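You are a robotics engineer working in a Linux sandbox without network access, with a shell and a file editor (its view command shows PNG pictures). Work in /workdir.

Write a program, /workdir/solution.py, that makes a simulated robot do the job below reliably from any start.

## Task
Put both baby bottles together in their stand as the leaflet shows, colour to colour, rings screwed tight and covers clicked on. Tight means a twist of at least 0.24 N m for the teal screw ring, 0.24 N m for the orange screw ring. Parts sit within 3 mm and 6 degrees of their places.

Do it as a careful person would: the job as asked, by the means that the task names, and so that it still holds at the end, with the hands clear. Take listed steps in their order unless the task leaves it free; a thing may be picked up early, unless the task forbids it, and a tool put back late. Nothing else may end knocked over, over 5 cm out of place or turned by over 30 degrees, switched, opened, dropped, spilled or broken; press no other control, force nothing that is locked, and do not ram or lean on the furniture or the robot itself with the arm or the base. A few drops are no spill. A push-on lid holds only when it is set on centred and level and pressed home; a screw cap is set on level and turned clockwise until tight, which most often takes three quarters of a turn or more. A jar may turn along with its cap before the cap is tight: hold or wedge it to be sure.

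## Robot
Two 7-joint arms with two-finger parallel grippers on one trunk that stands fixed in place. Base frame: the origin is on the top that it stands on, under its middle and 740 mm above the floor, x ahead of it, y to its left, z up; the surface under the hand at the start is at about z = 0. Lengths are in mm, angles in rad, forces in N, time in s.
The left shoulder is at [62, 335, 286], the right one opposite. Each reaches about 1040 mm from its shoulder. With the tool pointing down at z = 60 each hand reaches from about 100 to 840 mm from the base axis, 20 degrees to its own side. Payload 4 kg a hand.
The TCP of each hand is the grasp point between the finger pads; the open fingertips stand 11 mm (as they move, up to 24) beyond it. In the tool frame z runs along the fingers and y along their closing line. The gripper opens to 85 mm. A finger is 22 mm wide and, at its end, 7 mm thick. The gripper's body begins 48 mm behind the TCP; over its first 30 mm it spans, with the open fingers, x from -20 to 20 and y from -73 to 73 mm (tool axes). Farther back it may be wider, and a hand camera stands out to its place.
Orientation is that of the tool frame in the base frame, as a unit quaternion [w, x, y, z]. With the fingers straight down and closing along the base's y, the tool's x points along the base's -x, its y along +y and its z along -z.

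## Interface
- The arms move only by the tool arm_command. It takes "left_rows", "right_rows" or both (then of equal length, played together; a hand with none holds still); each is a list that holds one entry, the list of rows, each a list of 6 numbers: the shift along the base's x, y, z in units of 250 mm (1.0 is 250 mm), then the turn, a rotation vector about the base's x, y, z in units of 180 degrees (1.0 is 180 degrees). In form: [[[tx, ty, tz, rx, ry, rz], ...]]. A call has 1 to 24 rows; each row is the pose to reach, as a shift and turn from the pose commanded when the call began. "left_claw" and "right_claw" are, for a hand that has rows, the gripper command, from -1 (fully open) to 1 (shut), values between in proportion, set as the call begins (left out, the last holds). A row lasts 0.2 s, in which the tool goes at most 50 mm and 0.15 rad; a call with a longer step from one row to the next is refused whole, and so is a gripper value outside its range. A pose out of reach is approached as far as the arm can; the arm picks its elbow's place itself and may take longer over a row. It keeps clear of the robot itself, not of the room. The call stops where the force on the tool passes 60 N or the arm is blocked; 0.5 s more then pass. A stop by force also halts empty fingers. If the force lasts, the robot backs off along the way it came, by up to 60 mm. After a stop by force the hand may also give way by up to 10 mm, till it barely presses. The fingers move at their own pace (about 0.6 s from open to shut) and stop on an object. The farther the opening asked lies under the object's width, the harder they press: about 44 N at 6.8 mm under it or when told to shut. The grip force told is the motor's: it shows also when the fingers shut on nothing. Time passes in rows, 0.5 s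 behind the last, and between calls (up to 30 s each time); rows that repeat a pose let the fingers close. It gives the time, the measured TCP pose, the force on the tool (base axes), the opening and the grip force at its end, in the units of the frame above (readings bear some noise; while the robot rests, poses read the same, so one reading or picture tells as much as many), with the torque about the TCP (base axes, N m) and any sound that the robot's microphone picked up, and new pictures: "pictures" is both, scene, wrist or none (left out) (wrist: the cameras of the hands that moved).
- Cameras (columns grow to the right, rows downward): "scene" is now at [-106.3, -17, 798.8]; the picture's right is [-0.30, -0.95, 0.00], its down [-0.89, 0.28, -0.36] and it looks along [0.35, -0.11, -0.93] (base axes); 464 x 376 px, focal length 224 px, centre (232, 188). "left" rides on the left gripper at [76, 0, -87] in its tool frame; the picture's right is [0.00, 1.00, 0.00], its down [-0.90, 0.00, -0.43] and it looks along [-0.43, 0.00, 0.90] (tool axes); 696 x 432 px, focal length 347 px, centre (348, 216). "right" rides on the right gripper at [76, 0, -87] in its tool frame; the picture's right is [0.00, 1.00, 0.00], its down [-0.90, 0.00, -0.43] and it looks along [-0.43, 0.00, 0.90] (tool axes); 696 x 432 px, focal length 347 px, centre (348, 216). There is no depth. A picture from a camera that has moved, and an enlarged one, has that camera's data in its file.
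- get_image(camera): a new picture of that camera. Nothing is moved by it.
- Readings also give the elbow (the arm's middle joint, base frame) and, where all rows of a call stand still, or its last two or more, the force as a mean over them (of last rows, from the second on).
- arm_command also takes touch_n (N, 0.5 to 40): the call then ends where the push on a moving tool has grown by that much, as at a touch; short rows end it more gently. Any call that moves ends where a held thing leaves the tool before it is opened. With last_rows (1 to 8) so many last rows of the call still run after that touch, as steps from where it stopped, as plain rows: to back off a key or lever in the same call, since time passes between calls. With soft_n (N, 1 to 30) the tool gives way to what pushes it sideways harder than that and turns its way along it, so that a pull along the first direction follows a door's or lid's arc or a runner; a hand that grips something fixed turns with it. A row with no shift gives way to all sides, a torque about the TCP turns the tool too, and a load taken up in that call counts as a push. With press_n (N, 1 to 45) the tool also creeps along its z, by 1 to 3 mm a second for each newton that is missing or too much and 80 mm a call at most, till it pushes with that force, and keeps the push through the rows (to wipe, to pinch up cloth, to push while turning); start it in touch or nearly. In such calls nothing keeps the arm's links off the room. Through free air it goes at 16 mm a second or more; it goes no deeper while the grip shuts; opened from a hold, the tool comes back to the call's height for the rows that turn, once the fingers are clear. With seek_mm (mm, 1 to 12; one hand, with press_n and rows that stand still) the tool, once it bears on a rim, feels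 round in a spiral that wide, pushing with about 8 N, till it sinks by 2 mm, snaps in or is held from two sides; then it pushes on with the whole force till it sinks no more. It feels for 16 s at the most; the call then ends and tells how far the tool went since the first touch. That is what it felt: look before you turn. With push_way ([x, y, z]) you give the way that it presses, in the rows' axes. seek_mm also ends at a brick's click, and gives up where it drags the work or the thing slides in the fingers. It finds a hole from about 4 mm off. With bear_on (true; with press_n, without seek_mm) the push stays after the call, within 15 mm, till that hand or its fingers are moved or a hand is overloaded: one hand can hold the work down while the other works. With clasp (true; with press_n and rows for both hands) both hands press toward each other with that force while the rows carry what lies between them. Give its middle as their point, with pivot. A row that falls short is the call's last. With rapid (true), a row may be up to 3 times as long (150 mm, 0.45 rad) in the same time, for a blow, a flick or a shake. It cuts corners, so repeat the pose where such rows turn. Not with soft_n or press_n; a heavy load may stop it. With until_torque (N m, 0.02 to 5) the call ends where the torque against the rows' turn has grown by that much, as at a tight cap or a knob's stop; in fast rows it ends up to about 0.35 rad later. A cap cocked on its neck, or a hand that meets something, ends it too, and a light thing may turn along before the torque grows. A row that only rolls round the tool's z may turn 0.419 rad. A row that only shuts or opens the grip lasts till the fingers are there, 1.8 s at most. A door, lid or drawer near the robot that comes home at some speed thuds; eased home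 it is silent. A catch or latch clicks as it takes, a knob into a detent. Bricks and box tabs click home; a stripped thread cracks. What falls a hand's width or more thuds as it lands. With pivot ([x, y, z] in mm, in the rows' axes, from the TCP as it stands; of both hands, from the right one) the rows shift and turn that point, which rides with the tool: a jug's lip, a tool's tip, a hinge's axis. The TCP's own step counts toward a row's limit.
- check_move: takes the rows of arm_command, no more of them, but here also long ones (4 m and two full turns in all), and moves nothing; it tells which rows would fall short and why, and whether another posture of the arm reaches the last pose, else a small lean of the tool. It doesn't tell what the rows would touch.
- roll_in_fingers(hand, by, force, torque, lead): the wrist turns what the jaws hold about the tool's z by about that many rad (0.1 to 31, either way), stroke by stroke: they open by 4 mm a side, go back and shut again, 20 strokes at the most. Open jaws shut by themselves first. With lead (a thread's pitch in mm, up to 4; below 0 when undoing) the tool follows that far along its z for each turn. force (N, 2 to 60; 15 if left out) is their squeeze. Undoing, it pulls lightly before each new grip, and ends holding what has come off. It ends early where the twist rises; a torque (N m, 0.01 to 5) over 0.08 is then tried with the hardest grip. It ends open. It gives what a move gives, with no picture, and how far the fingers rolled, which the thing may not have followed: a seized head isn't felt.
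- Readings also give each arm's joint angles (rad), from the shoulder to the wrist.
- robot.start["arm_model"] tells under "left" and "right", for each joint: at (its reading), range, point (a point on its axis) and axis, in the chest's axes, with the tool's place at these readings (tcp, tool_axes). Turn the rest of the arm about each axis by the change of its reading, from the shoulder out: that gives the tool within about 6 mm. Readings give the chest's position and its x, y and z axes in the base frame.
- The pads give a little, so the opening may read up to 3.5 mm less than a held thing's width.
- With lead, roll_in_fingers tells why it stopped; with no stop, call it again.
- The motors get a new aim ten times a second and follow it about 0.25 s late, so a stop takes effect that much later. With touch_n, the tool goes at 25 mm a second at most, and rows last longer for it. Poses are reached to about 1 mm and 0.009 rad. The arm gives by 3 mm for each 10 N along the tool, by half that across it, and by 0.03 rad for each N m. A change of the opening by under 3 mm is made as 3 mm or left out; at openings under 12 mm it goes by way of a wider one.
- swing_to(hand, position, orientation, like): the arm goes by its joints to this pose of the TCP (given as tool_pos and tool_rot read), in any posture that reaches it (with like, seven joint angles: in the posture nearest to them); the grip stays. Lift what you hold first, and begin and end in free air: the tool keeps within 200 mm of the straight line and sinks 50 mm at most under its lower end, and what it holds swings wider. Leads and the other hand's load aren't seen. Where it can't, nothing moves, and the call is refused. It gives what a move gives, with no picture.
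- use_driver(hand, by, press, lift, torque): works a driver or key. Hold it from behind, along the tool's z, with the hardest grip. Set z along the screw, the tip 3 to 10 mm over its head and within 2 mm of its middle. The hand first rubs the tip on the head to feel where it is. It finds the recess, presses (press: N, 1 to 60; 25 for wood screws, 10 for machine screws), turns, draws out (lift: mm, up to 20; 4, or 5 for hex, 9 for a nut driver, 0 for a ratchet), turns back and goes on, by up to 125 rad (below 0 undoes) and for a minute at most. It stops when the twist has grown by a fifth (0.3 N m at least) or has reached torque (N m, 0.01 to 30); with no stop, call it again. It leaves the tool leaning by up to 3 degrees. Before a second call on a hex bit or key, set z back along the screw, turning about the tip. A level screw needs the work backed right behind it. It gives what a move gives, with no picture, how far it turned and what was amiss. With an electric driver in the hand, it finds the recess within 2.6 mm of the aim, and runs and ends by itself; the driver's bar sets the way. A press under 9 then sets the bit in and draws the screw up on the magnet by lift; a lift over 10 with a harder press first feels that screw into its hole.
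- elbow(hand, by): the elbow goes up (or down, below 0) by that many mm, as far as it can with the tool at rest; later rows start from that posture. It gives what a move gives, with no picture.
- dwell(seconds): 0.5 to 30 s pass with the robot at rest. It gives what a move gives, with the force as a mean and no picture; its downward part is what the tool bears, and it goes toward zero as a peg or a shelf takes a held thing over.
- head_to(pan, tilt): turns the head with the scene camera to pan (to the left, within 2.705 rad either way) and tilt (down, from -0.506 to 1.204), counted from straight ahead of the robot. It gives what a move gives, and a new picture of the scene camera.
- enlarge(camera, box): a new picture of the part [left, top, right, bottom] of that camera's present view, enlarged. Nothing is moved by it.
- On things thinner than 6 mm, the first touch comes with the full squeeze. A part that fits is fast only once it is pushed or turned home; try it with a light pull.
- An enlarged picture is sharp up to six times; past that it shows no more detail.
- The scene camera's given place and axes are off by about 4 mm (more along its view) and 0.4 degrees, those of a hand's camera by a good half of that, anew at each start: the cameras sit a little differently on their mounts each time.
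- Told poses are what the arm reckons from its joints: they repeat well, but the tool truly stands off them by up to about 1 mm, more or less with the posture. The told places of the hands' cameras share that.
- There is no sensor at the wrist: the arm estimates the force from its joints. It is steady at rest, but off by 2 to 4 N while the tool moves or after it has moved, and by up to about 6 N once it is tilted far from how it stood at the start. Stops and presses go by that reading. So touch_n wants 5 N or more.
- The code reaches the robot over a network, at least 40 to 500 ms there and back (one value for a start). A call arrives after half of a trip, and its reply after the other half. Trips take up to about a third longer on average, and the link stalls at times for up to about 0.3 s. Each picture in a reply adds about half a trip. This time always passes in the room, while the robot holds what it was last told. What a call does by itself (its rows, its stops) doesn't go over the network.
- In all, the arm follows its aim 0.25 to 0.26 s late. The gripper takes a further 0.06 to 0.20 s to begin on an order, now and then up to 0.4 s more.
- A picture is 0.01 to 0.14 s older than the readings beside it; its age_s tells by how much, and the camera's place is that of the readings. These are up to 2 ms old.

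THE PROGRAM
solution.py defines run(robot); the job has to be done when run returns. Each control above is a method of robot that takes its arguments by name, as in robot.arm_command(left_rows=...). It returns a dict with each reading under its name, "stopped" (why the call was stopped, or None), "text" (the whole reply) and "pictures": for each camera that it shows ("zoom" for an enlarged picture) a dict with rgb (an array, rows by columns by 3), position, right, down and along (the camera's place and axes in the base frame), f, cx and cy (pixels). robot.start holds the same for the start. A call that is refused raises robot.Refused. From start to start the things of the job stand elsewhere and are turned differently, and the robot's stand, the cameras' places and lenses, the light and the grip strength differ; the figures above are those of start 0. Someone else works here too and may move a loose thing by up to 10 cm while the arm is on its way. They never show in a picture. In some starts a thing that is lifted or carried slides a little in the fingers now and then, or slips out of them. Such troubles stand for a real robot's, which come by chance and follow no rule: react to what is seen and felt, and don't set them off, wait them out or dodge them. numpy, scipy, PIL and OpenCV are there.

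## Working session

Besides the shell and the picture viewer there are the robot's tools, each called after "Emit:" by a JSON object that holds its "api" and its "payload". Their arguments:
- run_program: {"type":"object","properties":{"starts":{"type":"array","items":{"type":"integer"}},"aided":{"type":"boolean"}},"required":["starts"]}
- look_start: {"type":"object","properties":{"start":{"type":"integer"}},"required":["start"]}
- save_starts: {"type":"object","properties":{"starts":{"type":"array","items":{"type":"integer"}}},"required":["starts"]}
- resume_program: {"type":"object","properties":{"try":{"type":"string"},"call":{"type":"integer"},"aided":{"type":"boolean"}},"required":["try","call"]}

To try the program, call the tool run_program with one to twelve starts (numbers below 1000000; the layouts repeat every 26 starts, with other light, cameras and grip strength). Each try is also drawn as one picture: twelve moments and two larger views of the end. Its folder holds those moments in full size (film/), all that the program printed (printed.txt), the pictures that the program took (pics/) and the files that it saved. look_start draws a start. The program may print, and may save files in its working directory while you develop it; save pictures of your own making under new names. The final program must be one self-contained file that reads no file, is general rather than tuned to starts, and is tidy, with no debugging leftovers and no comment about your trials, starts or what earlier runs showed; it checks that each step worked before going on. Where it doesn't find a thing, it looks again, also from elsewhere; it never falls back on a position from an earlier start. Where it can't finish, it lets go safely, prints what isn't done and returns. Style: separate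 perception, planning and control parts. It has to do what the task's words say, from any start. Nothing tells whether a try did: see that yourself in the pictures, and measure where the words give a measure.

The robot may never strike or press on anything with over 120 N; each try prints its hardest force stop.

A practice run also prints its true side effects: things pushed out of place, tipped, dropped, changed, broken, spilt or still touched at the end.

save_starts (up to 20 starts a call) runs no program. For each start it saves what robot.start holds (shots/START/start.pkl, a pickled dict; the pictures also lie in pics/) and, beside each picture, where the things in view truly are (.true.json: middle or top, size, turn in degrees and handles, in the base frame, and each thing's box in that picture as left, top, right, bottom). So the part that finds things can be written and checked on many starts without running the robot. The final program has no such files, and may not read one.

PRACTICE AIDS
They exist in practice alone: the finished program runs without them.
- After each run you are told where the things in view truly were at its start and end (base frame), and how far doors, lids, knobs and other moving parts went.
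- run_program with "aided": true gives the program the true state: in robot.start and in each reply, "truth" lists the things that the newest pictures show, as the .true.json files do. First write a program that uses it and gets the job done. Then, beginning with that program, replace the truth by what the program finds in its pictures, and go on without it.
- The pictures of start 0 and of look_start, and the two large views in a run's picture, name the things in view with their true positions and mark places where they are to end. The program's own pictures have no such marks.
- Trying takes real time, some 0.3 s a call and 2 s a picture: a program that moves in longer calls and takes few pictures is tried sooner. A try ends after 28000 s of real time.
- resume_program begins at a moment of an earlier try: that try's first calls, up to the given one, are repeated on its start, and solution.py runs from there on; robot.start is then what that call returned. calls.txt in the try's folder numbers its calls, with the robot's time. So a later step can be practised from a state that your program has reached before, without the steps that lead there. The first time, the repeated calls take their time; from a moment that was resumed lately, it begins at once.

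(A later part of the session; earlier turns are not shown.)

```bash
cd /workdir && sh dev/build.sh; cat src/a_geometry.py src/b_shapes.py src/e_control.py
```

```text
"""Puts two baby bottles together in their stand.

The file has five parts: geometry and the shapes of the things, perception, planning, control, and the job.
Lengths are in mm, angles in rad, forces in N. A pose is a 4 x 4 matrix.
"""
from contextlib import contextmanager
from copy import copy
from dataclasses import dataclass, field, replace

import cv2
import numpy as np
from scipy import ndimage
from scipy.spatial.transform import Rotation

# ======================================================================================================================
# Geometry
# ======================================================================================================================

X, Y, Z = np.eye(3)
ORIGIN = np.zeros(3)


def unit(v):
    v = np.asarray(v, float)
    return v / np.maximum(np.linalg.norm(v, axis=-1, keepdims=True), 1e-12)


def rot_about(axis, angle):
    """Rotation matrices about one unit axis, for an angle or an array of angles."""
    x, y, z = axis
    k = np.array([[0, -z, y], [z, 0, -x], [-y, x, 0.0]])
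    angle = np.asarray(angle, float)[..., None, None]
    return np.eye(3) + np.sin(angle) * k + (1 - np.cos(angle)) * (k @ k)


def rot_between(a, b):
    """The least rotation that takes one direction into another."""
    cross = np.cross(a, b)
    return rot_about(unit(cross), np.arctan2(np.linalg.norm(cross), a @ b))


def frame(pos=ORIGIN, rot=np.eye(3)):
    pos, rot = np.asarray(pos, float), np.asarray(rot, float)
    pose = np.zeros(np.broadcast_shapes(pos.shape[:-1], rot.shape[:-2]) + (4, 4))
    pose[..., :3, :3], pose[..., :3, 3], pose[..., 3, 3] = rot, pos, 1
    return pose


def turn(axis, angle):
    return frame(ORIGIN, rot_about(axis, angle))


def moved(pose, shift):
    return frame(pose[..., :3, 3] + shift, pose[..., :3, :3])


def backed(tool, distance):
    """A tool pose drawn back along its fingers."""
    return moved(tool, -distance * tool[..., :3, 2])


def apply(pose, points):
    return points @ np.swapaxes(pose[..., :3, :3], -1, -2) + pose[..., None, :3, 3]


def along(pos, axis):
    """The pose with z along the axis and y level."""
    axis = unit(axis)
    side = unit(np.cross(Z, axis)) if abs(axis[2]) < 0.99999 else Y
    side = unit(side - axis * (side @ axis))
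    return frame(pos, np.c_[np.cross(side, axis), side, axis])


def tilt_of(pose):
    return float(np.arccos(np.clip(pose[2, 2], -1, 1)))


def distance(a, b):
    return float(np.linalg.norm(a[:3, 3] - b[:3, 3]))


def circle(radius, height, x=0.0, y=0.0, count=48):
    angle = np.linspace(0, 2 * np.pi, count, endpoint=False)
    return np.c_[x + radius * np.cos(angle), y + radius * np.sin(angle), np.full(count, float(height))]


def lathe(*profile, x=0.0):
    """Points of a convex body of revolution, from pairs of radius and height."""
    return np.concatenate([circle(radius, height, x) for radius, height in profile])


def box(xs, ys, zs):
    return np.array([(x, y, z) for x in xs for y in ys for z in zs], float)


DIRECTIONS = np.concatenate([circle(np.cos(e), np.sin(e), count=16) for e in np.radians([-68, -45, -20, 0, 20, 45, 68])]
                            + [[Z, -Z]])


def sleeve(centres, radii):
    """Convex pieces, each the hull of two balls that follow one another."""
    balls = np.array(centres)[:, None] + np.array(radii)[:, None, None] * DIRECTIONS
    return list(np.concatenate([balls[1:], balls[:-1]], axis=1))


# ======================================================================================================================
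# The things. Each is a union of convex pieces, with its origin in the middle of its lower end and z along its axis.
# ======================================================================================================================

COLOURS = ("teal", "orange")
WELLS = {"teal": -48.0, "orange": 48.0}  # along the stand's x, which points to its rounder end
ORDER = ("bottle", "vent", "teat", "ring", "cover")

TABLE = (1300, 830)
PLATE = np.concatenate([circle(r, h, x, y) for h in (0, 6) for r, x, s in ((20, -70, 22), (40, 50, 2)) for y in (s, -s)])
SHAPES = {
    "table": [box((-1, 1), (-1, 1), (0,)) * (*TABLE, 0) / 2],
    "stand": [PLATE] + [lathe((32.5, 6), (32.5, 34), x=x) for x in WELLS.values()],
    "bottle": [lathe((23, 0), (25.5, 3), (26.7, 12), (26.7, 78), (26, 84.5), (20, 90.3)), lathe((20.2, 90.3), (20.2, 106.3))],
    "vent": [lathe((3.5, 0.6), (3.5, 70)), lathe((3.5, 70), (14.5, 85.5), (16, 88.5), (16, 91.5)),
             lathe((19.2, 91.5), (19.2, 94)), lathe((8.5, 94), (8.5, 103), (7, 106))],
    "teat": [lathe((19.2, 0), (19.2, 2.5)), lathe((14.8, 2.5), (14.8, 8.5), (13, 14.5), (6, 20)),
             lathe((5.2, 20), (5.7, 31), (5.3, 33.3), (3, 35.7))],
    "ring": [lathe((26.3, 0), (26.2, 8.5)), lathe((23.9, 8.5), (23.9, 18.4), (22, 20.4))],
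    "cover": [lathe((26.4, 0), (26, 15), (25.4, 25), (24.1, 30), (20, 40.8), (13.7, 45.2), (4, 47))],
    "holder": [lathe((30, 0), (30, 5)), lathe((8, 5), (8, 66))],
    "leaflet": [np.r_[box((-210, 210), (-96, 96), (0,)), box((-210, 210), (38,), (265,))]],
}


@dataclass(frozen=True)
class Fitting:
    """How a kind of part is gripped and where it goes."""
    seat: float  # height of its origin above the table when it is set on
    entry: float  # how far it is lowered into or over what lies under it
    grip_at: float  # height on the part of the lowest point of the fingers
    width: float  # its width there
    squeeze: float  # the opening asked to hold it
    leans: tuple  # angles between the fingers and its axis, the best first
    depth: float = 5  # how far inside the pads' edges its axis runs


UPRIGHT_LEANS = (0, 0.3, -0.3, 0.6, -0.6, 0.8, 0.95, 1.1, 1.3, 1.5)
FITTINGS = {
    "bottle": Fitting(7, 28, 91.5, 40.4, 35, UPRIGHT_LEANS),
    "vent": Fitting(21, 94, 79.5, 38.4, 33, (-0.7, -0.9, -0.5, -1.1, 1.2, 1.4, -0.3), 10),
    "teat": Fitting(115, 13, 3.5, 29.6, 24, UPRIGHT_LEANS),
    "ring": Fitting(106, 46, 1.5, 53, 47, UPRIGHT_LEANS),
    "cover": Fitting(109.5, 43, 2.5, 53.4, 49.5, UPRIGHT_LEANS),
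    "holder": Fitting(0, 0, 30, 16, 11, UPRIGHT_LEANS),
}
RESTS = {  # the tilts at which a kind of thing lies still, the usual one first
    "bottle": (0, 1.57), "vent": (1.4, np.pi), "teat": (0, 1.97), "ring": (0, 1.85, np.pi), "cover": (0, 1.94, 1.6, np.pi),
    "stand": (0,), "holder": (0,),
}
BELLIES = {"bottle": (50, 53), "vent": (50, 7), "teat": (1.3, 38.4), "ring": (4.3, 53), "cover": (10, 53)}  # height, width
SOFT = ("teat", "cover")
RING_TIGHT = 100.4  # height of a ring that is screwed home
RING_LEDGE = 8.5
LEAD = 4 / (2 * np.pi)  # how far a ring runs down its thread for each radian
RIM = 113.3  # height of a bottle's rim in the stand
UNKNOWN = 30.0**2 * np.eye(2)


@dataclass(eq=False)
class Thing:
    kind: str
    pose: np.ndarray
    colour: str = None
    well: str = None  # the colour of the well in which it is mounted
    done: bool = False  # whether it is mounted for good
    home: np.ndarray = None  # where it stood before it was slid aside
    doubt: np.ndarray = field(default_factory=lambda: UNKNOWN)  # the covariance of its place on the table

    def pieces(self):
        return [apply(self.pose, piece) for piece in SHAPES[self.kind]]

    def middle(self):
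        return apply(self.pose, np.concatenate(SHAPES[self.kind]).mean(axis=0)[None])[0]

    def __str__(self):
        return f"{self.colour} {self.kind}" if self.colour else self.kind


def extent(kind):
    return np.ptp(np.concatenate(SHAPES[kind]), axis=0)


def lowest(kind, pose):
    return np.concatenate(Thing(kind, pose).pieces())[:, 2].min()


def overlap(thing, others):
    """About how deep a thing reaches into any of the others."""
    points = np.concatenate(thing.pieces())[::4]
    points, depths = np.r_[points, (points + thing.middle()) / 2], [0]
    for other in others:
        normals = other.pose[:3, :3] @ DIRECTIONS.T
        depths += [((piece @ normals).max(axis=0) - points @ normals).min(axis=1).max() for piece in other.pieces()]
    return max(depths)


def resting(kind, pose):
    """The nearest pose in which a thing lies still on the table, with its middle over the same place."""
    tilt = min(RESTS[kind], key=lambda rest: abs(rest - tilt_of(pose)))
    axis = (turn(Z, np.arctan2(pose[1, 2], pose[0, 2])) @ turn(Y, tilt))[:3, 2]
    thing = Thing(kind, frame(ORIGIN, rot_between(pose[:3, 2], axis) @ pose[:3, :3]))
    x, y, _ = Thing(kind, pose).middle() - thing.middle()
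    return moved(thing.pose, (x, y, -lowest(kind, thing.pose)))


class World:
    """What is known of the table: its things, and its edges that may have a wall."""

    def __init__(self):
        self.table, self.things = None, []
        self.edges = []  # (outward normal, offset, may have a wall)
        self.upset = False  # whether anything may have been tipped over
        self.lost = [Thing(kind, frame(500 * X), None if kind in ("vent", "teat", "holder") else colour)
                     for kind in FITTINGS for colour in COLOURS] + [Thing("stand", frame(500 * X))]

    def all(self, kind):
        return [thing for thing in self.things if thing.kind == kind]

    def loose(self, kind, colour):
        return [thing for thing in self.all(kind) if not thing.well and thing.colour in (None, colour)]

    def mounted(self, well):
        """What a well holds, from the bottle up."""
        return sorted((thing for thing in self.things if well and thing.well == well), key=lambda thing: ORDER.index(thing.kind))

    def missing(self):
        return [thing for thing in self.lost if thing.kind != "holder" and not thing.well]

    def open_steps(self):
        done = {(thing.kind, thing.well) for thing in self.things + self.lost if thing.done}
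        return [(kind, well) for kind in ORDER for well in COLOURS if (kind, well) not in done]

    def lose(self, thing):
        """Notes that a thing is not where it was. The stand takes along what it holds."""
        gone = [thing] + [other for other in self.things if other.well and thing.kind == "stand"]
        self.things, self.lost = [other for other in self.things if other not in gone], self.lost + gone
        thing.well, thing.done = None, False

    def regain(self, thing, pose):
        back = [other for other in self.lost if other is thing or (other.well and thing.kind == "stand")]
        self.things, self.lost = self.things + back, [other for other in self.lost if other not in back]
        thing.doubt = UNKNOWN
        self.move(thing, pose @ turn(Z, np.pi * (thing.kind == "stand" and pose[:3, 0] @ thing.pose[:3, 0] < 0)))

    def well_place(self, well):
        return apply(self.all("stand")[0].pose, WELLS[well] * X[None])[0]

    def move(self, thing, pose):
        """Notes a loose thing's new pose. What the stand holds goes along if the wells have left it."""
        thing.pose = pose
        for well in COLOURS if thing.kind == "stand" else ():
            stack = self.mounted(well)
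            if stack and np.linalg.norm((stack[0].pose[:3, 3] - self.well_place(well))[:2]) > 4:
                stack[0].doubt = thing.doubt
                self.shift_stack(well, self.well_place(well) - stack[0].pose[:3, 3])

    def shift_stack(self, well, shift):
        for thing in self.mounted(well):
            thing.pose = moved(thing.pose, shift * (1, 1, 0))

    def follow_stacks(self):
        """Keeps the stand under its two bottles."""
        if all(map(self.mounted, COLOURS)):
            teal, orange = (self.mounted(colour)[0].pose[:3, 3] * (1, 1, 0) for colour in COLOURS)
            self.all("stand")[0].pose = frame((teal + orange) / 2, rot_about(Z, np.arctan2(*(orange - teal)[1::-1])))

    def seat(self, kind, well):
        """The pose at which a part is set on."""
        stack = self.mounted(well)
        x, y, _ = stack[0].pose[:3, 3] if stack else self.well_place(well)
        return frame([x, y, FITTINGS[kind].seat])


def finger_tip(width):
    """How far the fingertips stand beyond the TCP."""
    return 24.3 - 57.15 * (1 - np.sqrt(1 - (width / 114.3 - 0.1) ** 2))


def gripper_pieces(width):
    """The hand in the tool frame, as groups of balls (x, y, z, radius)."""
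    tip, half = finger_tip(width), width / 2
    crank = 0.58 - np.arcsin((half - 5.7) / 57.15)
    pivot = np.array([half + 7.5, tip - 44.5])
    heel, knuckle = pivot + (18, -6.5), np.array([30.6 + 31.7 * np.cos(crank), -83.5 + 31.7 * np.sin(crank)])
    pad = [(x, half + y, tip - z, r) for x in (-7, 7) for y, z, r in ((3.6, 4, 3.6), (4, 13, 4), (5, 23, 5), (6, 33, 6))]
    links = [(x, *(a + t * (b - a)), 9) for x in (-6, 6)
             for a, b, steps in ((heel, knuckle, (0, 0.5, 1)), (pivot, np.array([13.2, -77.5]), (0, 0.4))) for t in steps]
    body = [(0, 16, -68, 20), (0, -16, -68, 20), (0, 0, -105, 39), (0, 0, -140, 40), (0, 0, -195, 46), (0, 0, -250, 48),
            (-42, 0, -90, 16), (-42, 0, -114, 16), (81, 0, -99, 25), (60, 20, -146, 29), (60, -20, -146, 29)]
    mirror = np.array([1, -1, 1, 1])
    return [np.array(pad), pad * mirror, np.array(links), links * mirror, np.array(body, float)]


def finger_pieces(width):
    """Convex pieces in the tool frame that cover the fingers."""
    tip, half = finger_tip(width), width / 2
    pads = [box((-11, 11), (side * half, side * (half + 6.5)), (tip - 37.5, tip)) for side in (1, -1)]
    backs = [box((-8, 8), (side * (half + 6.5), side * (half + 13)), (tip - 45, tip - 9)) for side in (1, -1)]
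    links = [balls[:, None, :3] + 13 * DIRECTIONS[::3] for balls in gripper_pieces(width)[2:4]]
    return pads + backs + [link.reshape(-1, 3) for link in links]


MAST_PIECES = sleeve([(0, 0, 0), (10, 0, 100), (-85, 0, 440)], [55, 60, 28])


# ======================================================================================================================
# Control
# ======================================================================================================================


class Trouble(Exception):
    """A step did not work out. The job looks again and goes on from what it sees."""


class Refusal(Trouble):
    """The robot did not take a call on, and nothing has moved."""


class Link:
    """The robot's controls, with its latest readings and what its microphone picked up."""

    def __init__(self, robot):
        self.robot, self.readings, self.heard = robot, dict(robot.start), []

    def call(self, control, **arguments):
        try:
            reply = getattr(self.robot, control)(**arguments)
        except self.robot.Refused as refusal:
            raise Refusal(f"{control} was refused: {refusal}") from refusal
        self.readings.update(reply)
        self.heard += [str(reply["heard"])] if reply.get("heard") else []
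        return reply

    def picture(self, camera, window=None):
        if window is None:
            return self.call("get_image", camera=camera)["pictures"][camera]
        return self.call("enlarge", camera=camera, box=[int(edge) for edge in window])["pictures"]["zoom"]


class Hand:
    """Moves one arm and its fingers."""

    def __init__(self, link, side, arm):
        self.link, self.side, self.arm = link, side, arm
        self.load = None  # the thing in the fingers
        self.hold = None  # its pose in the tool frame

    def reading(self, name):
        return np.array(self.link.readings[f"{self.side}_{name}"], float)

    @property
    def pose(self):
        return frame(self.reading("tool_pos"), Rotation.from_quat(np.roll(self.reading("tool_rot"), -1)).as_matrix())

    @property
    def joints(self):
        return self.reading("joint angles")

    @property
    def width(self):
        return float(self.reading("width"))

    @property
    def grips(self):
        return self.reading("grip_force") > 1.5 and self.width > 3

    def balls(self):
        return hand_balls(self.width, self.load and Thing(self.load.kind, self.hold))

    def command(self, shifts, turns, **options):
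        """Plays rows of shifts and rotation vectors. Gives why they were stopped, or None."""
        rows = np.c_[np.asarray(shifts) / 250, np.asarray(turns) / np.pi].tolist()
        reply = self.link.call("arm_command", **{f"{self.side}_rows": [rows]}, **options)
        return reply["stopped"] if "touch_n" in options else self.checked(reply)

    def checked(self, reply):
        stopped = reply["stopped"]
        if stopped and self.load and "left the tool" in stopped:
            raise Trouble(f"the {self.load} slipped out of the {self.side} hand")
        return stopped

    def glide(self, goal, step=30, touch=None):
        """Moves the tool in a straight line. With touch it ends early at that force, and says whether it did."""
        shift = goal[:3, 3] - self.pose[:3, 3]
        twist = Rotation.from_matrix(goal[:3, :3] @ self.pose[:3, :3].T).as_rotvec()
        count = int(max(np.linalg.norm(shift) / step, np.linalg.norm(twist) / 0.14)) + 1
        share = np.minimum(np.arange(1, min(count, 23) + 2) / count, 1)[:, None]
        stopped = self.command(share * shift, share * twist, **({"touch_n": touch} if touch else {}))
        if stopped and touch and "as much as was asked" in stopped:
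            return True
        if stopped and "left the tool" not in stopped:
            raise Trouble(stopped)
        if stopped or count > 23 or 5 < distance(self.pose, goal) < 0.5 * np.linalg.norm(shift):
            return self.glide(goal, step, touch)
        if distance(self.pose, goal) > 5:
            raise Trouble(f"the {self.side} hand fell short by {distance(self.pose, goal):.0f} mm")
        return False

    def settle(self, goal):
        """Moves to a pose and takes out what is left of the error."""
        for _ in range(2):
            if distance(self.pose, goal) > 0.5 or np.abs(self.pose - goal)[:3, :3].max() > 0.01:
                self.glide(goal)

    def swing(self, q, halvings=4):
        """Goes to a posture by the joints. A swing that is refused is made in two."""
        goal = self.arm.forward(q)[0][0]
        orientation = np.roll(Rotation.from_matrix(goal[:3, :3]).as_quat(), 1)
        try:
            stopped = self.checked(self.link.call("swing_to", hand=self.side, position=goal[:3, 3].tolist(),
                                                  orientation=orientation.tolist(), like=q.tolist()))
        except Refusal:
            if not halvings:
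                raise
            self.swing((self.joints + q) / 2, halvings - 1)
            return self.swing(q, halvings - 1)
        if stopped or distance(self.pose, goal) > 15:
            raise Trouble(stopped or f"the {self.side} arm did not arrive")

    def grip(self, opening):
        """Drives the fingers to an opening, and waits until they stand."""
        for _ in range(3):
            before = self.width
            self.command(np.zeros((3, 3)), np.zeros((3, 3)), **{f"{self.side}_claw": float(1 - opening / 42.5)})
            if abs(self.width - opening) < 0.5 or abs(self.width - before) < 0.4:
                break

    def press(self, force, rows=5):
        return self.command(np.zeros((rows, 3)), np.zeros((rows, 3)), press_n=force, push_way=[0, 0, -1])

    def screw(self, angle, force, centre):
        """Turns the tool clockwise about the vertical through centre while it presses down."""
        count = int(angle / 0.14) + 1
        share = np.arange(1, count + 1)[:, None] / count
        drift = np.clip((centre - self.pose[:3, 3]) * (1, 1, 0), -2, 2)
        return self.command(np.minimum(3 * share, 1) * drift, -share * angle * Z, press_n=force)

    def twist(self, angle, centre):
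        """Turns the tool clockwise by a small angle about the vertical through centre."""
        return self.command([ORIGIN], [-angle * Z], pivot=((centre - self.pose[:3, 3]) * (1, 1, 0)).tolist())

    def torque(self, count):
        """The mean of some readings at rest of the clockwise torque on the tool, as seen from above."""
        return -np.mean([self.link.call("dwell", seconds=0.5)[f"{self.side}_torque"][2] for _ in range(count)])

    def ease_off(self, force):
        """Rises after a press, which leaves the arm's aim below the tool."""
        self.command([(6 + 0.8 * force) * Z] * 2, np.zeros((2, 3)))
```

```bash
cd /workdir && cat src/f_job.py
```

```text
# ======================================================================================================================
# The job
# ======================================================================================================================

TIGHT = 0.24  # N m
ATTEMPTS = 8


def aimed(tool, hold, goal):
    """The tool pose, turned as little as need be, that brings a held part's origin and axis to those of the goal."""
    rot = rot_between((tool @ hold)[:3, 2], goal[:3, 2]) @ tool[:3, :3]
    return frame(goal[:3, 3] - rot @ hold[:3, 3], rot)


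class Job:
    def __init__(self, robot):
        self.link, self.world = Link(robot), World()
        self.eyes = Eyes(self.world)
        arms = {side: ArmModel(model, robot.start["chest position"]) for side, model in robot.start["arm_model"].items()}
        self.hands = {side: Hand(self.link, side, arm) for side, arm in arms.items()}
        self.planner = Planner(arms, self.world, lambda side: self.hands[side].joints)
        self.vain_searches = 0

    def run(self):
        if self.attempt(self.survey):
            self.assemble()
        for holder in self.world.all("holder"):
            self.attempt(self.slide_home, holder)
        for hand in self.hands.values():
            self.recover(hand)
            self.attempt(self.park, hand)
        left = [f"the {kind} of the {well} bottle" for kind, well in self.world.open_steps()]
        print("Not done: " + ", ".join(left) if left else "Both bottles are put together.")

    def report(self, text):
        print(f"{self.link.readings['clock']:.0f} s: {text}")

    def attempt(self, action, *arguments):
        try:
            action(*arguments)
            return True
        except Exception as trouble:
            if not isinstance(trouble, Trouble): DEBUG('CRASH', __import__('traceback').format_exc())
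            self.report(trouble)
            return False

    def assemble(self):
        tried = []
        while (steps := self.world.open_steps()) and tried.count(steps[0]) < ATTEMPTS and self.vain_searches < 2:
            tried.append(steps[0])
            if not self.attempt(self.step, *steps[0]):
                self.world.upset = True
                for hand in self.hands.values():
                    self.recover(hand)

    def step(self, kind, well):
        self.search()
        part = next((thing for thing in self.world.mounted(well) if thing.kind == kind), None)
        if not part or not self.seated(part):
            part = self.bring(kind, well, part)
        if kind == "ring":
            if part.pose[2, 3] > RING_TIGHT + 2:
                self.screw(part)
            self.tighten(part)
        if kind == "cover":
            self.click(part)
        part.done = True
        self.report(f"the {kind} of the {well} bottle is in place")

    # ---- Looking

    def robot_pieces(self, hands=True):
        return MAST_PIECES + [piece for hand in self.hands.values() for piece in hand.arm.pieces(hand.joints)[:None if hands else -4]]

    def look(self, hand):
        """A view from a hand's camera, in which the hand's load is measured anew."""
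        view = self.eyes.hand_view(self.link.picture(hand.side), self.robot_pieces(False), hand.side, hand.pose, hand.width)
        if hand.load:
            hand.load.pose = hand.pose @ hand.hold
            if not hand.grips or not self.eyes.in_hand(view, hand.load, hand.pose, hand.width):
                raise Trouble(f"the {hand.load} has slipped in or out of the {hand.side} hand")
            hand.hold = np.linalg.inv(hand.pose) @ hand.load.pose
        return view

    def overview(self):
        """Goes over the table with the head's camera. Gives its view."""
        for hand in self.hands.values():
            self.park(hand)
        view = View(self.link.picture("scene"), self.robot_pieces())
        if not self.world.all("stand"):
            self.eyes.room(view)
        view = View(mosaic([self.link.picture("scene", window) for window in windows(view, self.world.table)]), view.robot)
        self.eyes.review(view)
        return view

    def look_at(self, place, views=None):
        """Looks at a place with a hand's camera. The view is added to those given, and taken from another side."""
        views = [] if views is None else views
        lookout = self.planner.lookout(place, [view.eye for view in views])
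        if lookout:
            self.go(self.hands[lookout[0]], lookout[1])
            views.append(self.look(self.hands[lookout[0]]))
            self.eyes.review(views[-1])

    def all_over(self, start):
        """Places that cover the table, the nearest to a start first."""
        places = apply(self.world.table.pose, box((-450, -150, 150, 450), (-260, 0, 260), (0,)))
        return sorted(places, key=lambda place: np.linalg.norm(place - start))

    def survey(self):
        self.eyes.room(View(self.link.readings["pictures"]["scene"], self.robot_pieces()))
        self.overview()
        for place in self.all_over(500 * X):
            if self.world.missing():
                self.attempt(self.look_at, place)
        for hand in self.hands.values():
            any(self.attempt(self.calibrate, hand, *option) for option in self.planner.roll_overs(hand.side))
        self.search()
        self.look_at(self.world.all("stand")[0].middle())

    def calibrate(self, hand, thing, postures):
        views, tools = [], []
        for q in postures:
            self.go(hand, q)
            views.append(self.look(hand))
            tools.append(hand.pose)
        self.eyes.review(views[0])
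        if not self.eyes.calibrate(hand.side, thing, views, tools):
            raise Trouble(f"the {hand.side} camera's views of the {thing} do not agree")

    def search(self):
        """Finds again what is missing: where it was last, where the head's camera shows its colour, or anywhere."""
        def places(thing):
            yield thing.middle()
            view = self.overview()
            yield from TableMap(view, self.world.table, self.world.things).spots(model(thing.kind, thing.colour))[:4]
            yield from self.all_over(thing.middle())

        for _ in range(2 * len(self.world.missing())):
            for thing in sorted(self.world.missing(), key=lambda thing: thing.kind != "stand")[:1]:
                if not any(self.examine(thing, place) for place in places(thing)):
                    self.vain_searches += 1
                    raise Trouble(f"the {thing} is not to be found")
        if self.world.missing():
            raise Trouble("things keep going missing")

    def examine(self, thing, place):
        """Seeks a lost thing round a place from three sides, and once more where its colour showed."""
        for _ in range(2):
            views = []
            for _ in range(3):
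                if place is not None and thing in self.world.lost:
                    self.attempt(self.look_at, place, views)
            sought = thing in self.world.lost and thing.kind in ORDER and len(views) > 1
            place = self.eyes.examine(views, thing, place) if sought else None
        return thing not in self.world.lost

    def check_stand(self, hand, well):
        """Measures a well and what it holds from where a hand is."""
        if not self.eyes.on_stand(self.look(hand), well):
            raise Trouble(f"the stand or the top of its {well} bottle is not where it was")

    # ---- Moving about

    def travel(self, hand, q):
        space = self.planner.space(hand.side)
        way = space.path(hand.joints, q, hand.balls(), self.planner.rng)
        if not way:
            raise Trouble(f"no free path for the {hand.side} arm")
        for posture in way:
            hand.swing(posture)

    def park(self, hand):
        rest = self.planner.rest(hand.side)
        if np.abs(hand.joints - rest).max() > 0.15:
            self.travel(hand, rest)

    def go(self, hand, q):
        """Travels to a posture once the other arm is out of the way."""
        self.park(self.hands[self.planner.other(hand.side)])
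        self.travel(hand, q)

    def clear_way(self, hand, goal, close):
        """Whether the tool can go straight to the goal."""
        space = self.planner.space(hand.side, close=close)
        return np.isfinite(space.track(hand.joints[None], hand.pose[None], goal[None], hand_balls(hand.width))[1][0])

    def withdraw(self, hand):
        """Takes a hand and its load out from among the things, straight up or back along its fingers."""
        balls = hand.balls()
        rise = min(130, 170 - (apply(hand.pose, balls[:, :3])[:, 2] - balls[:, 3]).min())
        goals = np.array([moved(hand.pose, rise * Z), moved(hand.pose, 0.75 * rise * Z), moved(hand.pose, rise / 2 * Z),
                          backed(hand.pose, 60), moved(hand.pose, rise / 4 * Z)])
        q, miss = hand.arm.follow(np.tile(hand.joints, (len(goals), 1)), goals, 8)
        clear = self.planner.space(hand.side, close=self.world.things).spare(q, hand_balls(hand.width)) > 0
        if rise > 20:
            hand.glide(goals[np.argmax(2 * ((miss < 2) & (hand.arm.room(q) > 0.03)) + clear)], step=15)

    def recover(self, hand):
        """Frees a hand after trouble: what it still holds goes back on the table."""
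        for _ in range(3):
            if hand.load and hand.grips:
                self.attempt(self.withdraw, hand)
                self.attempt(self.put_down, hand)
        if hand.load and hand.grips:
            self.attempt(hand.glide, moved(hand.pose, -hand.pose[2, 3] * Z), 10, 6)
        if hand.load or hand.width < 60:
            if hand.load:
                hand.load.pose = hand.pose @ hand.hold
                self.world.lose(hand.load)
            hand.load = None
            self.attempt(hand.grip, min(85, hand.width + 16))
        self.attempt(self.withdraw, hand)

    # ---- Taking and setting down

    def bring(self, kind, well, part=None):
        """Mounts a part, by way of a handier place on the table if no one grasp will do."""
        for _ in range(6):
            self.search()
            candidates = [part] if part and part.well else self.world.loose(kind, well)
            grasps = [(self.planner.direct(thing, well), thing) for thing in candidates]
            direct = sorted((pair for pair in grasps if pair[0]), key=lambda pair: pair[0].cost)
            grasp, thing = direct[0] if direct else (self.planner.relay(candidates[0], well), candidates[0])
            if not grasp and not self.planner.failed:
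                grasp, thing = self.planner.make_room(thing, well) or (None, thing)
            if not grasp and not (grasp := self.planner.nudge(thing)):
                self.planner.failed.clear()
                self.doubt(thing)
                raise Trouble(f"no way to take the {thing}")
            hand = self.hands[grasp.side]
            if self.take(hand, thing, grasp):
                if direct and self.mount(hand, well):
                    return thing
                self.put_down(hand, well)
        raise Trouble(f"the {kind} has not reached its place yet")

    def take(self, hand, part, grasp):
        """Grips and lifts a part. Gives False, with nothing touched, if it is not as the grasp was planned for."""
        planned = part.pose @ grasp.tool
        self.planner.failed.add(grasp.key)
        hand.grip(grasp.opening)
        self.go(hand, grasp.posture)
        for stand_off in (HOVER / 2, 0):
            view = self.look(hand)
            seen = part in self.eyes.review(view) or (part.well and self.eyes.set_on(view, part))
            tool = part.pose @ grasp.tool
            elsewhere = np.abs(tool - planned)[:3, :3].max() > 0.3 or distance(tool, planned) > (30 if stand_off else 8)
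            if seen and elsewhere:
                self.planner.failed.discard(grasp.key)
            if not seen or elsewhere or not self.clear_way(hand, tool, [part] + self.world.mounted(part.well or "")):
                DEBUG('take off', part, seen, elsewhere)
                self.doubt(part)
                hand.glide(backed(hand.pose, 0 if stand_off else HOVER / 2))
                return False
            planned = tool
            if hand.glide(backed(tool, stand_off), step=20 if stand_off else 5, touch=None if stand_off else 9):
                self.doubt(part)
                raise Trouble(f"the hand met something on its way to the {part}")
        hand.settle(tool)
        if grasp.shove is not None:
            part.home = part.pose[:3, 3]
            hand.grip(grasp.squeeze)
            hand.glide(moved(tool, grasp.shove), step=4, touch=9)
            hand.grip(grasp.opening)
            part.pose, part.doubt = moved(part.pose, (hand.pose - tool)[:3, 3] * (1, 1, 0)), UNKNOWN
            hand.glide(backed(hand.pose, HOVER), step=15)
            self.doubt(part)
            self.eyes.review(self.look(hand))
            return False
        hand.grip(grasp.squeeze)
        if not hand.grips:
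            self.doubt(part)
            raise Trouble(f"the fingers missed the {part}")
        hand.load, hand.hold, part.well = part, grasp.hold, None
        self.world.things.remove(part)
        self.planner.failed.discard(grasp.key)
        hand.glide(moved(hand.pose, grasp.lift * Z), step=15)
        self.look(hand)
        return True

    def mount(self, hand, well):
        """Sets the held part on its bottle. Gives False, still holding it, if it cannot be done with this hold."""
        part, entry = hand.load, FITTINGS[hand.load.kind].entry

        def aim(height):
            """The tool pose that holds the part so high over its seat, or no lower than where it is let go."""
            seat = self.world.seat(part.kind, well)
            lowest = distance(release_pose(seat, part.kind, hand.hold), seat)
            return aimed(hand.pose, hand.hold, moved(seat, max(height, lowest) * Z))

        for _ in range(3):
            tools, costs, looks = self.planner.mountings(hand.side, part, hand.hold, well)
            if not len(tools):
                return False
            best = np.argmin(costs + self.planner.effort(hand.side, looks))
            self.go(hand, looks[best])
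            self.check_stand(hand, well)
            if distance(aim(0), tools[best]) < 25 and self.clear_way(hand, aim(entry + 12), self.world.mounted(well)):
                break
        else:
            return False
        if not any(self.lower(hand, well, aim) for _ in range(2)):
            return False
        self.let_go(hand)
        part.pose, part.well, part.doubt = self.world.seat(part.kind, well), well, 1.5**2 * np.eye(2)
        hand.glide(moved(hand.pose, 35 * Z), step=15)
        if not self.eyes.set_on(self.look(hand), part):
            self.world.lose(part)
        hand.glide(moved(hand.pose, 25 * Z), step=20)
        if not self.seated(part):
            raise Trouble(f"the {part} does not sit right")
        return True

    def lower(self, hand, well, aim):
        """Lowers the held part onto its seat, with looks on the way. Where it is blocked, lifts it and gives False."""
        part, fit = hand.load, FITTINGS[hand.load.kind]

        def sinks():
            hand.glide(moved(aim(0), -0.7 * Z), step=5 if part.kind == "vent" else 3, touch=6)
            DEBUG('lower', part, (hand.pose - aim(0))[:3, 3].round(1), hand.reading('ft_force'), hand.width, hand.reading('grip_force'))
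            return hand.pose[2, 3] < aim(0)[2, 3] + 4

        for height in (fit.entry + 12, min(fit.entry + 6, 24))[:1 if part.kind == "vent" else 2]:
            if hand.glide(aim(height), step=15 if height > fit.entry else 5, touch=9 if height < fit.entry else None):
                break
            self.check_stand(hand, well)
            hand.settle(aim(height))
        else:
            if sinks():
                return True
            if part.kind in SOFT and hand.pose[2, 3] < aim(14)[2, 3]:
                hand.grip(fit.width - 0.6)  # squeezed out of round, it jams
                if sinks():
                    return True
                hand.grip(fit.squeeze)
        hand.glide(moved(hand.pose, (aim(fit.entry + 12) - hand.pose)[2, 3] * Z), step=10)
        return False

    def put_down(self, hand, well=None):
        part = hand.load
        found = self.planner.set_down(hand.side, part, hand.hold, well) or self.planner.set_down(hand.side, part, hand.hold)
        if not found:
            raise Trouble(f"no place to set the {part} down")
        tool, posture = found
        goal = tool @ hand.hold
        self.go(hand, posture)
        self.eyes.review(self.look(hand))
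        tool = aimed(hand.pose, hand.hold, goal)
        hand.glide(moved(tool, 42 * Z))
        if not self.clear_way(hand, moved(tool, 3 * Z), []):
            raise Trouble(f"the place for the {part} is not clear")
        hand.glide(tool, step=5, touch=6)
        self.let_go(hand)
        part.pose, part.doubt = resting(part.kind, part.pose), UNKNOWN
        hand.glide(moved(hand.pose, 42 * Z), step=15)
        hand.glide(backed(hand.pose, HOVER))
        self.doubt(part)
        self.eyes.review(self.look(hand))

    def doubt(self, part):
        """Has a loose part looked at from all sides before it is taken again, if it may have tipped."""
        if self.world.upset and part.kind in ORDER and part in self.world.things and not part.well:
            self.world.lose(part)

    def slide_home(self, thing):
        grasp = thing.home is not None and self.planner.slide(thing, thing.home - thing.pose[:3, 3])
        if grasp:
            self.take(self.hands[grasp.side], thing, grasp)

    def let_go(self, hand):
        hand.load.pose = hand.pose @ hand.hold
        hand.grip(max(hand.width, FITTINGS[hand.load.kind].width) + 14)
        self.world.things.append(hand.load)
        hand.load = None

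    def seated(self, part):
        """Whether a part, as last seen, sits on what lies under it."""
        if not part.well:
            return False
        under = [thing for thing in self.world.mounted(part.well) if ORDER.index(thing.kind) < ORDER.index(part.kind)]
        centre = under[-1].pose[:3, 3] if under else self.world.well_place(part.well)
        height = part.pose[2, 3] - FITTINGS[part.kind].seat
        return np.linalg.norm((part.middle() - centre)[:2]) < 4 and tilt_of(part.pose) < 0.12 and -8 < height < 4

    # ---- Screwing and clicking

    def come_over(self, part, height, width, opening, leans=(0,)):
        """Brings a hand straight above a mounted part. Gives the hand and its pose with the fingertips at the height."""
        for _ in range(3):
            options = self.planner.from_above(part, height, width, opening, leans)[:30]
            if not options:
                break
            if part.kind == "ring":
                rolls = [sum(self.planner.free_roll(side, q, part.well)) for side, _, q in options]
                options = [option for option, roll in zip(options, rolls) if roll > 0.8 * max(rolls)]
            side, tool, q = options[0]
            hand, before = self.hands[side], part.pose
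            hand.grip(max(opening, 64))
            self.go(hand, q)
            self.check_stand(hand, part.well)
            if distance(part.pose, before) < 15:
                return hand, moved(tool, (part.pose - before)[:3, 3])
        raise Trouble(f"no hand can come over the {part}")

    def roll(self, hand, angle, place):
        """Turns an open hand clockwise about the vertical, and brings it upright to the place."""
        heading = np.arctan2(-hand.pose[1, 0], -hand.pose[0, 0])
        for share in np.linspace(0, 1, int(abs(angle) / 2.8) + 2)[1:]:
            hand.glide(frame(place) @ turn(Z, heading - share * angle) @ DOWN)

    def screw(self, ring):
        """Runs a ring down its thread, stroke by stroke, with the fingertips pressing on its ledge."""
        hand, tool = self.come_over(ring, RING_LEDGE, 48.4, 64)
        if hand.glide(moved(tool, 4 * Z), step=5, touch=9):
            raise Trouble("the hand met something on its way to the ring")
        start, turned, sunk = ring.pose[2, 3], 0.0, 0.0
        while turned < (needed := (start - RING_TIGHT) / LEAD + 1.5) or (turned < 18 and ring.pose[2, 3] > RING_TIGHT + 1):
            back, forth = self.planner.free_roll(hand.side, hand.joints, ring.well)
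            if back + forth < 0.5:
                raise Trouble("no room to turn the ring")
            place, stroke = tool[:3, 3] + (ring.pose[2, 3] - start) * Z, min(back + forth, max(2, needed - turned + 0.1))
            self.roll(hand, -back, place + 4 * Z)
            self.roll(hand, 0, place + 1.5 * Z)
            hand.grip(0)
            if not 44 < hand.width < 56:
                raise Trouble("the fingers missed the ring")
            stopped, height, count = hand.press(10), hand.pose[2, 3], int(stroke) + 1
            for _ in range(count):
                if not stopped:
                    stopped, turned = hand.screw(stroke / count, 10 if turned < 2.5 else 20, place), turned + stroke / count
            sunk += height - hand.pose[2, 3]
            ring.pose = frame([*ring.pose[:2, 3], np.clip(start - min(sunk, turned * LEAD), RING_TIGHT, start)])
            DEBUG('stroke', round(turned, 1), round(sunk, 1), round(height - place[2], 1), hand.width)
            hand.grip(62)
            hand.ease_off(20)
            if stopped:
                raise Trouble(stopped)
        self.withdraw(hand)
        if ring.pose[2, 3] > RING_TIGHT + 2:
            raise Trouble(f"the {ring} has not run down its thread")

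    @contextmanager
    def around(self, reach, thing):
        """Has a hand stand open round a mounted thing, and takes it out again afterwards."""
        hand, before = self.hands[reach.side], thing.pose[:3, 3]
        hand.grip(70)
        self.travel(hand, reach.outside)
        self.check_stand(hand, thing.well)
        if np.linalg.norm(thing.pose[:3, 3] - before) > 10:
            raise Trouble("the stand has been moved")
        far, near, tool = moved(np.array(reach.poses), (thing.pose[:3, 3] - before) * (1, 1, 0))
        try:
            hand.glide(near, step=20)
            if hand.glide(tool, step=5, touch=9):
                raise Trouble(f"the hand met something on its way to the {thing}")
            hand.settle(tool)
            yield hand
        finally:
            hand.grip(70)
            hand.glide(near, step=15)
            hand.glide(far)
            self.park(hand)

    def tighten(self, ring):
        """Twists a ring while the other hand holds the bottle and measures the twist."""
        bottle = self.world.mounted(ring.well)[0]
        reaches = self.planner.twisting(bottle, ring)
        if not reaches:
            raise Trouble(f"no way to hold the {bottle} and twist its ring")
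        self.park(self.hands[reaches[1].side])
        with self.around(reaches[0], bottle) as holder:
            holder.grip(30)
            with self.around(reaches[1], ring) as turner:
                start, idle = turner.pose, holder.torque(8)
                for stroke in range(6):
                    turner.grip(0)
                    if not (holder.grips and turner.grips):
                        raise Trouble(f"the hands missed the {bottle} or its ring")
                    for _ in range(4):
                        if turner.twist(SWEEP / 4, ring.pose[:3, 3]) or holder.torque(3) - idle > 2.2 * TIGHT:
                            break
                        DEBUG('   step', Rotation.from_matrix(turner.pose[:3, :3] @ start[:3, :3].T).as_rotvec().round(3), (turner.pose - start)[:3, 3].round(1), round(-holder.reading('torque')[2] - idle, 2), holder.width, turner.width)
                    twist = holder.torque(8) - idle
                    DEBUG('twist', round(twist, 2), round(idle, 2), holder.reading('torque'), turner.reading('torque'), holder.reading('grip_force'), turner.reading('grip_force'), holder.width, turner.width)
                    if twist > (1.7 if stroke < 3 else 1.4) * TIGHT:
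                        return self.report(f"the {ring} took a twist of {twist:.2f} N m")
                    turner.grip(66)
                    turner.settle(start)
        ring.pose = moved(ring.pose, 3 * Z)
        raise Trouble(f"the {ring} took only {twist:.2f} N m")

    def click(self, cover):
        """Presses a cover home with the shut fingers."""
        hand, tool = self.come_over(cover, 47, 0, 0, (0, 0.25, 0.5))
        hand.grip(0)
        hand.glide(moved(tool, 10 * Z), step=20)
        hand.glide(moved(tool, -5 * Z), step=3, touch=6)
        hand.press(25, rows=8)
        top = cover.pose[2, 3] + 47 + (hand.pose - tool)[2, 3]
        hand.ease_off(25)
        self.withdraw(hand)
        DEBUG('click', top, self.link.heard)
        if top > FITTINGS["cover"].seat + 47 + 1.5:
            cover.pose = frame([*cover.pose[:2, 3], top - 47])
            raise Trouble(f"the {cover} has not clicked home")


def run(robot):
    Job(robot).run()
```

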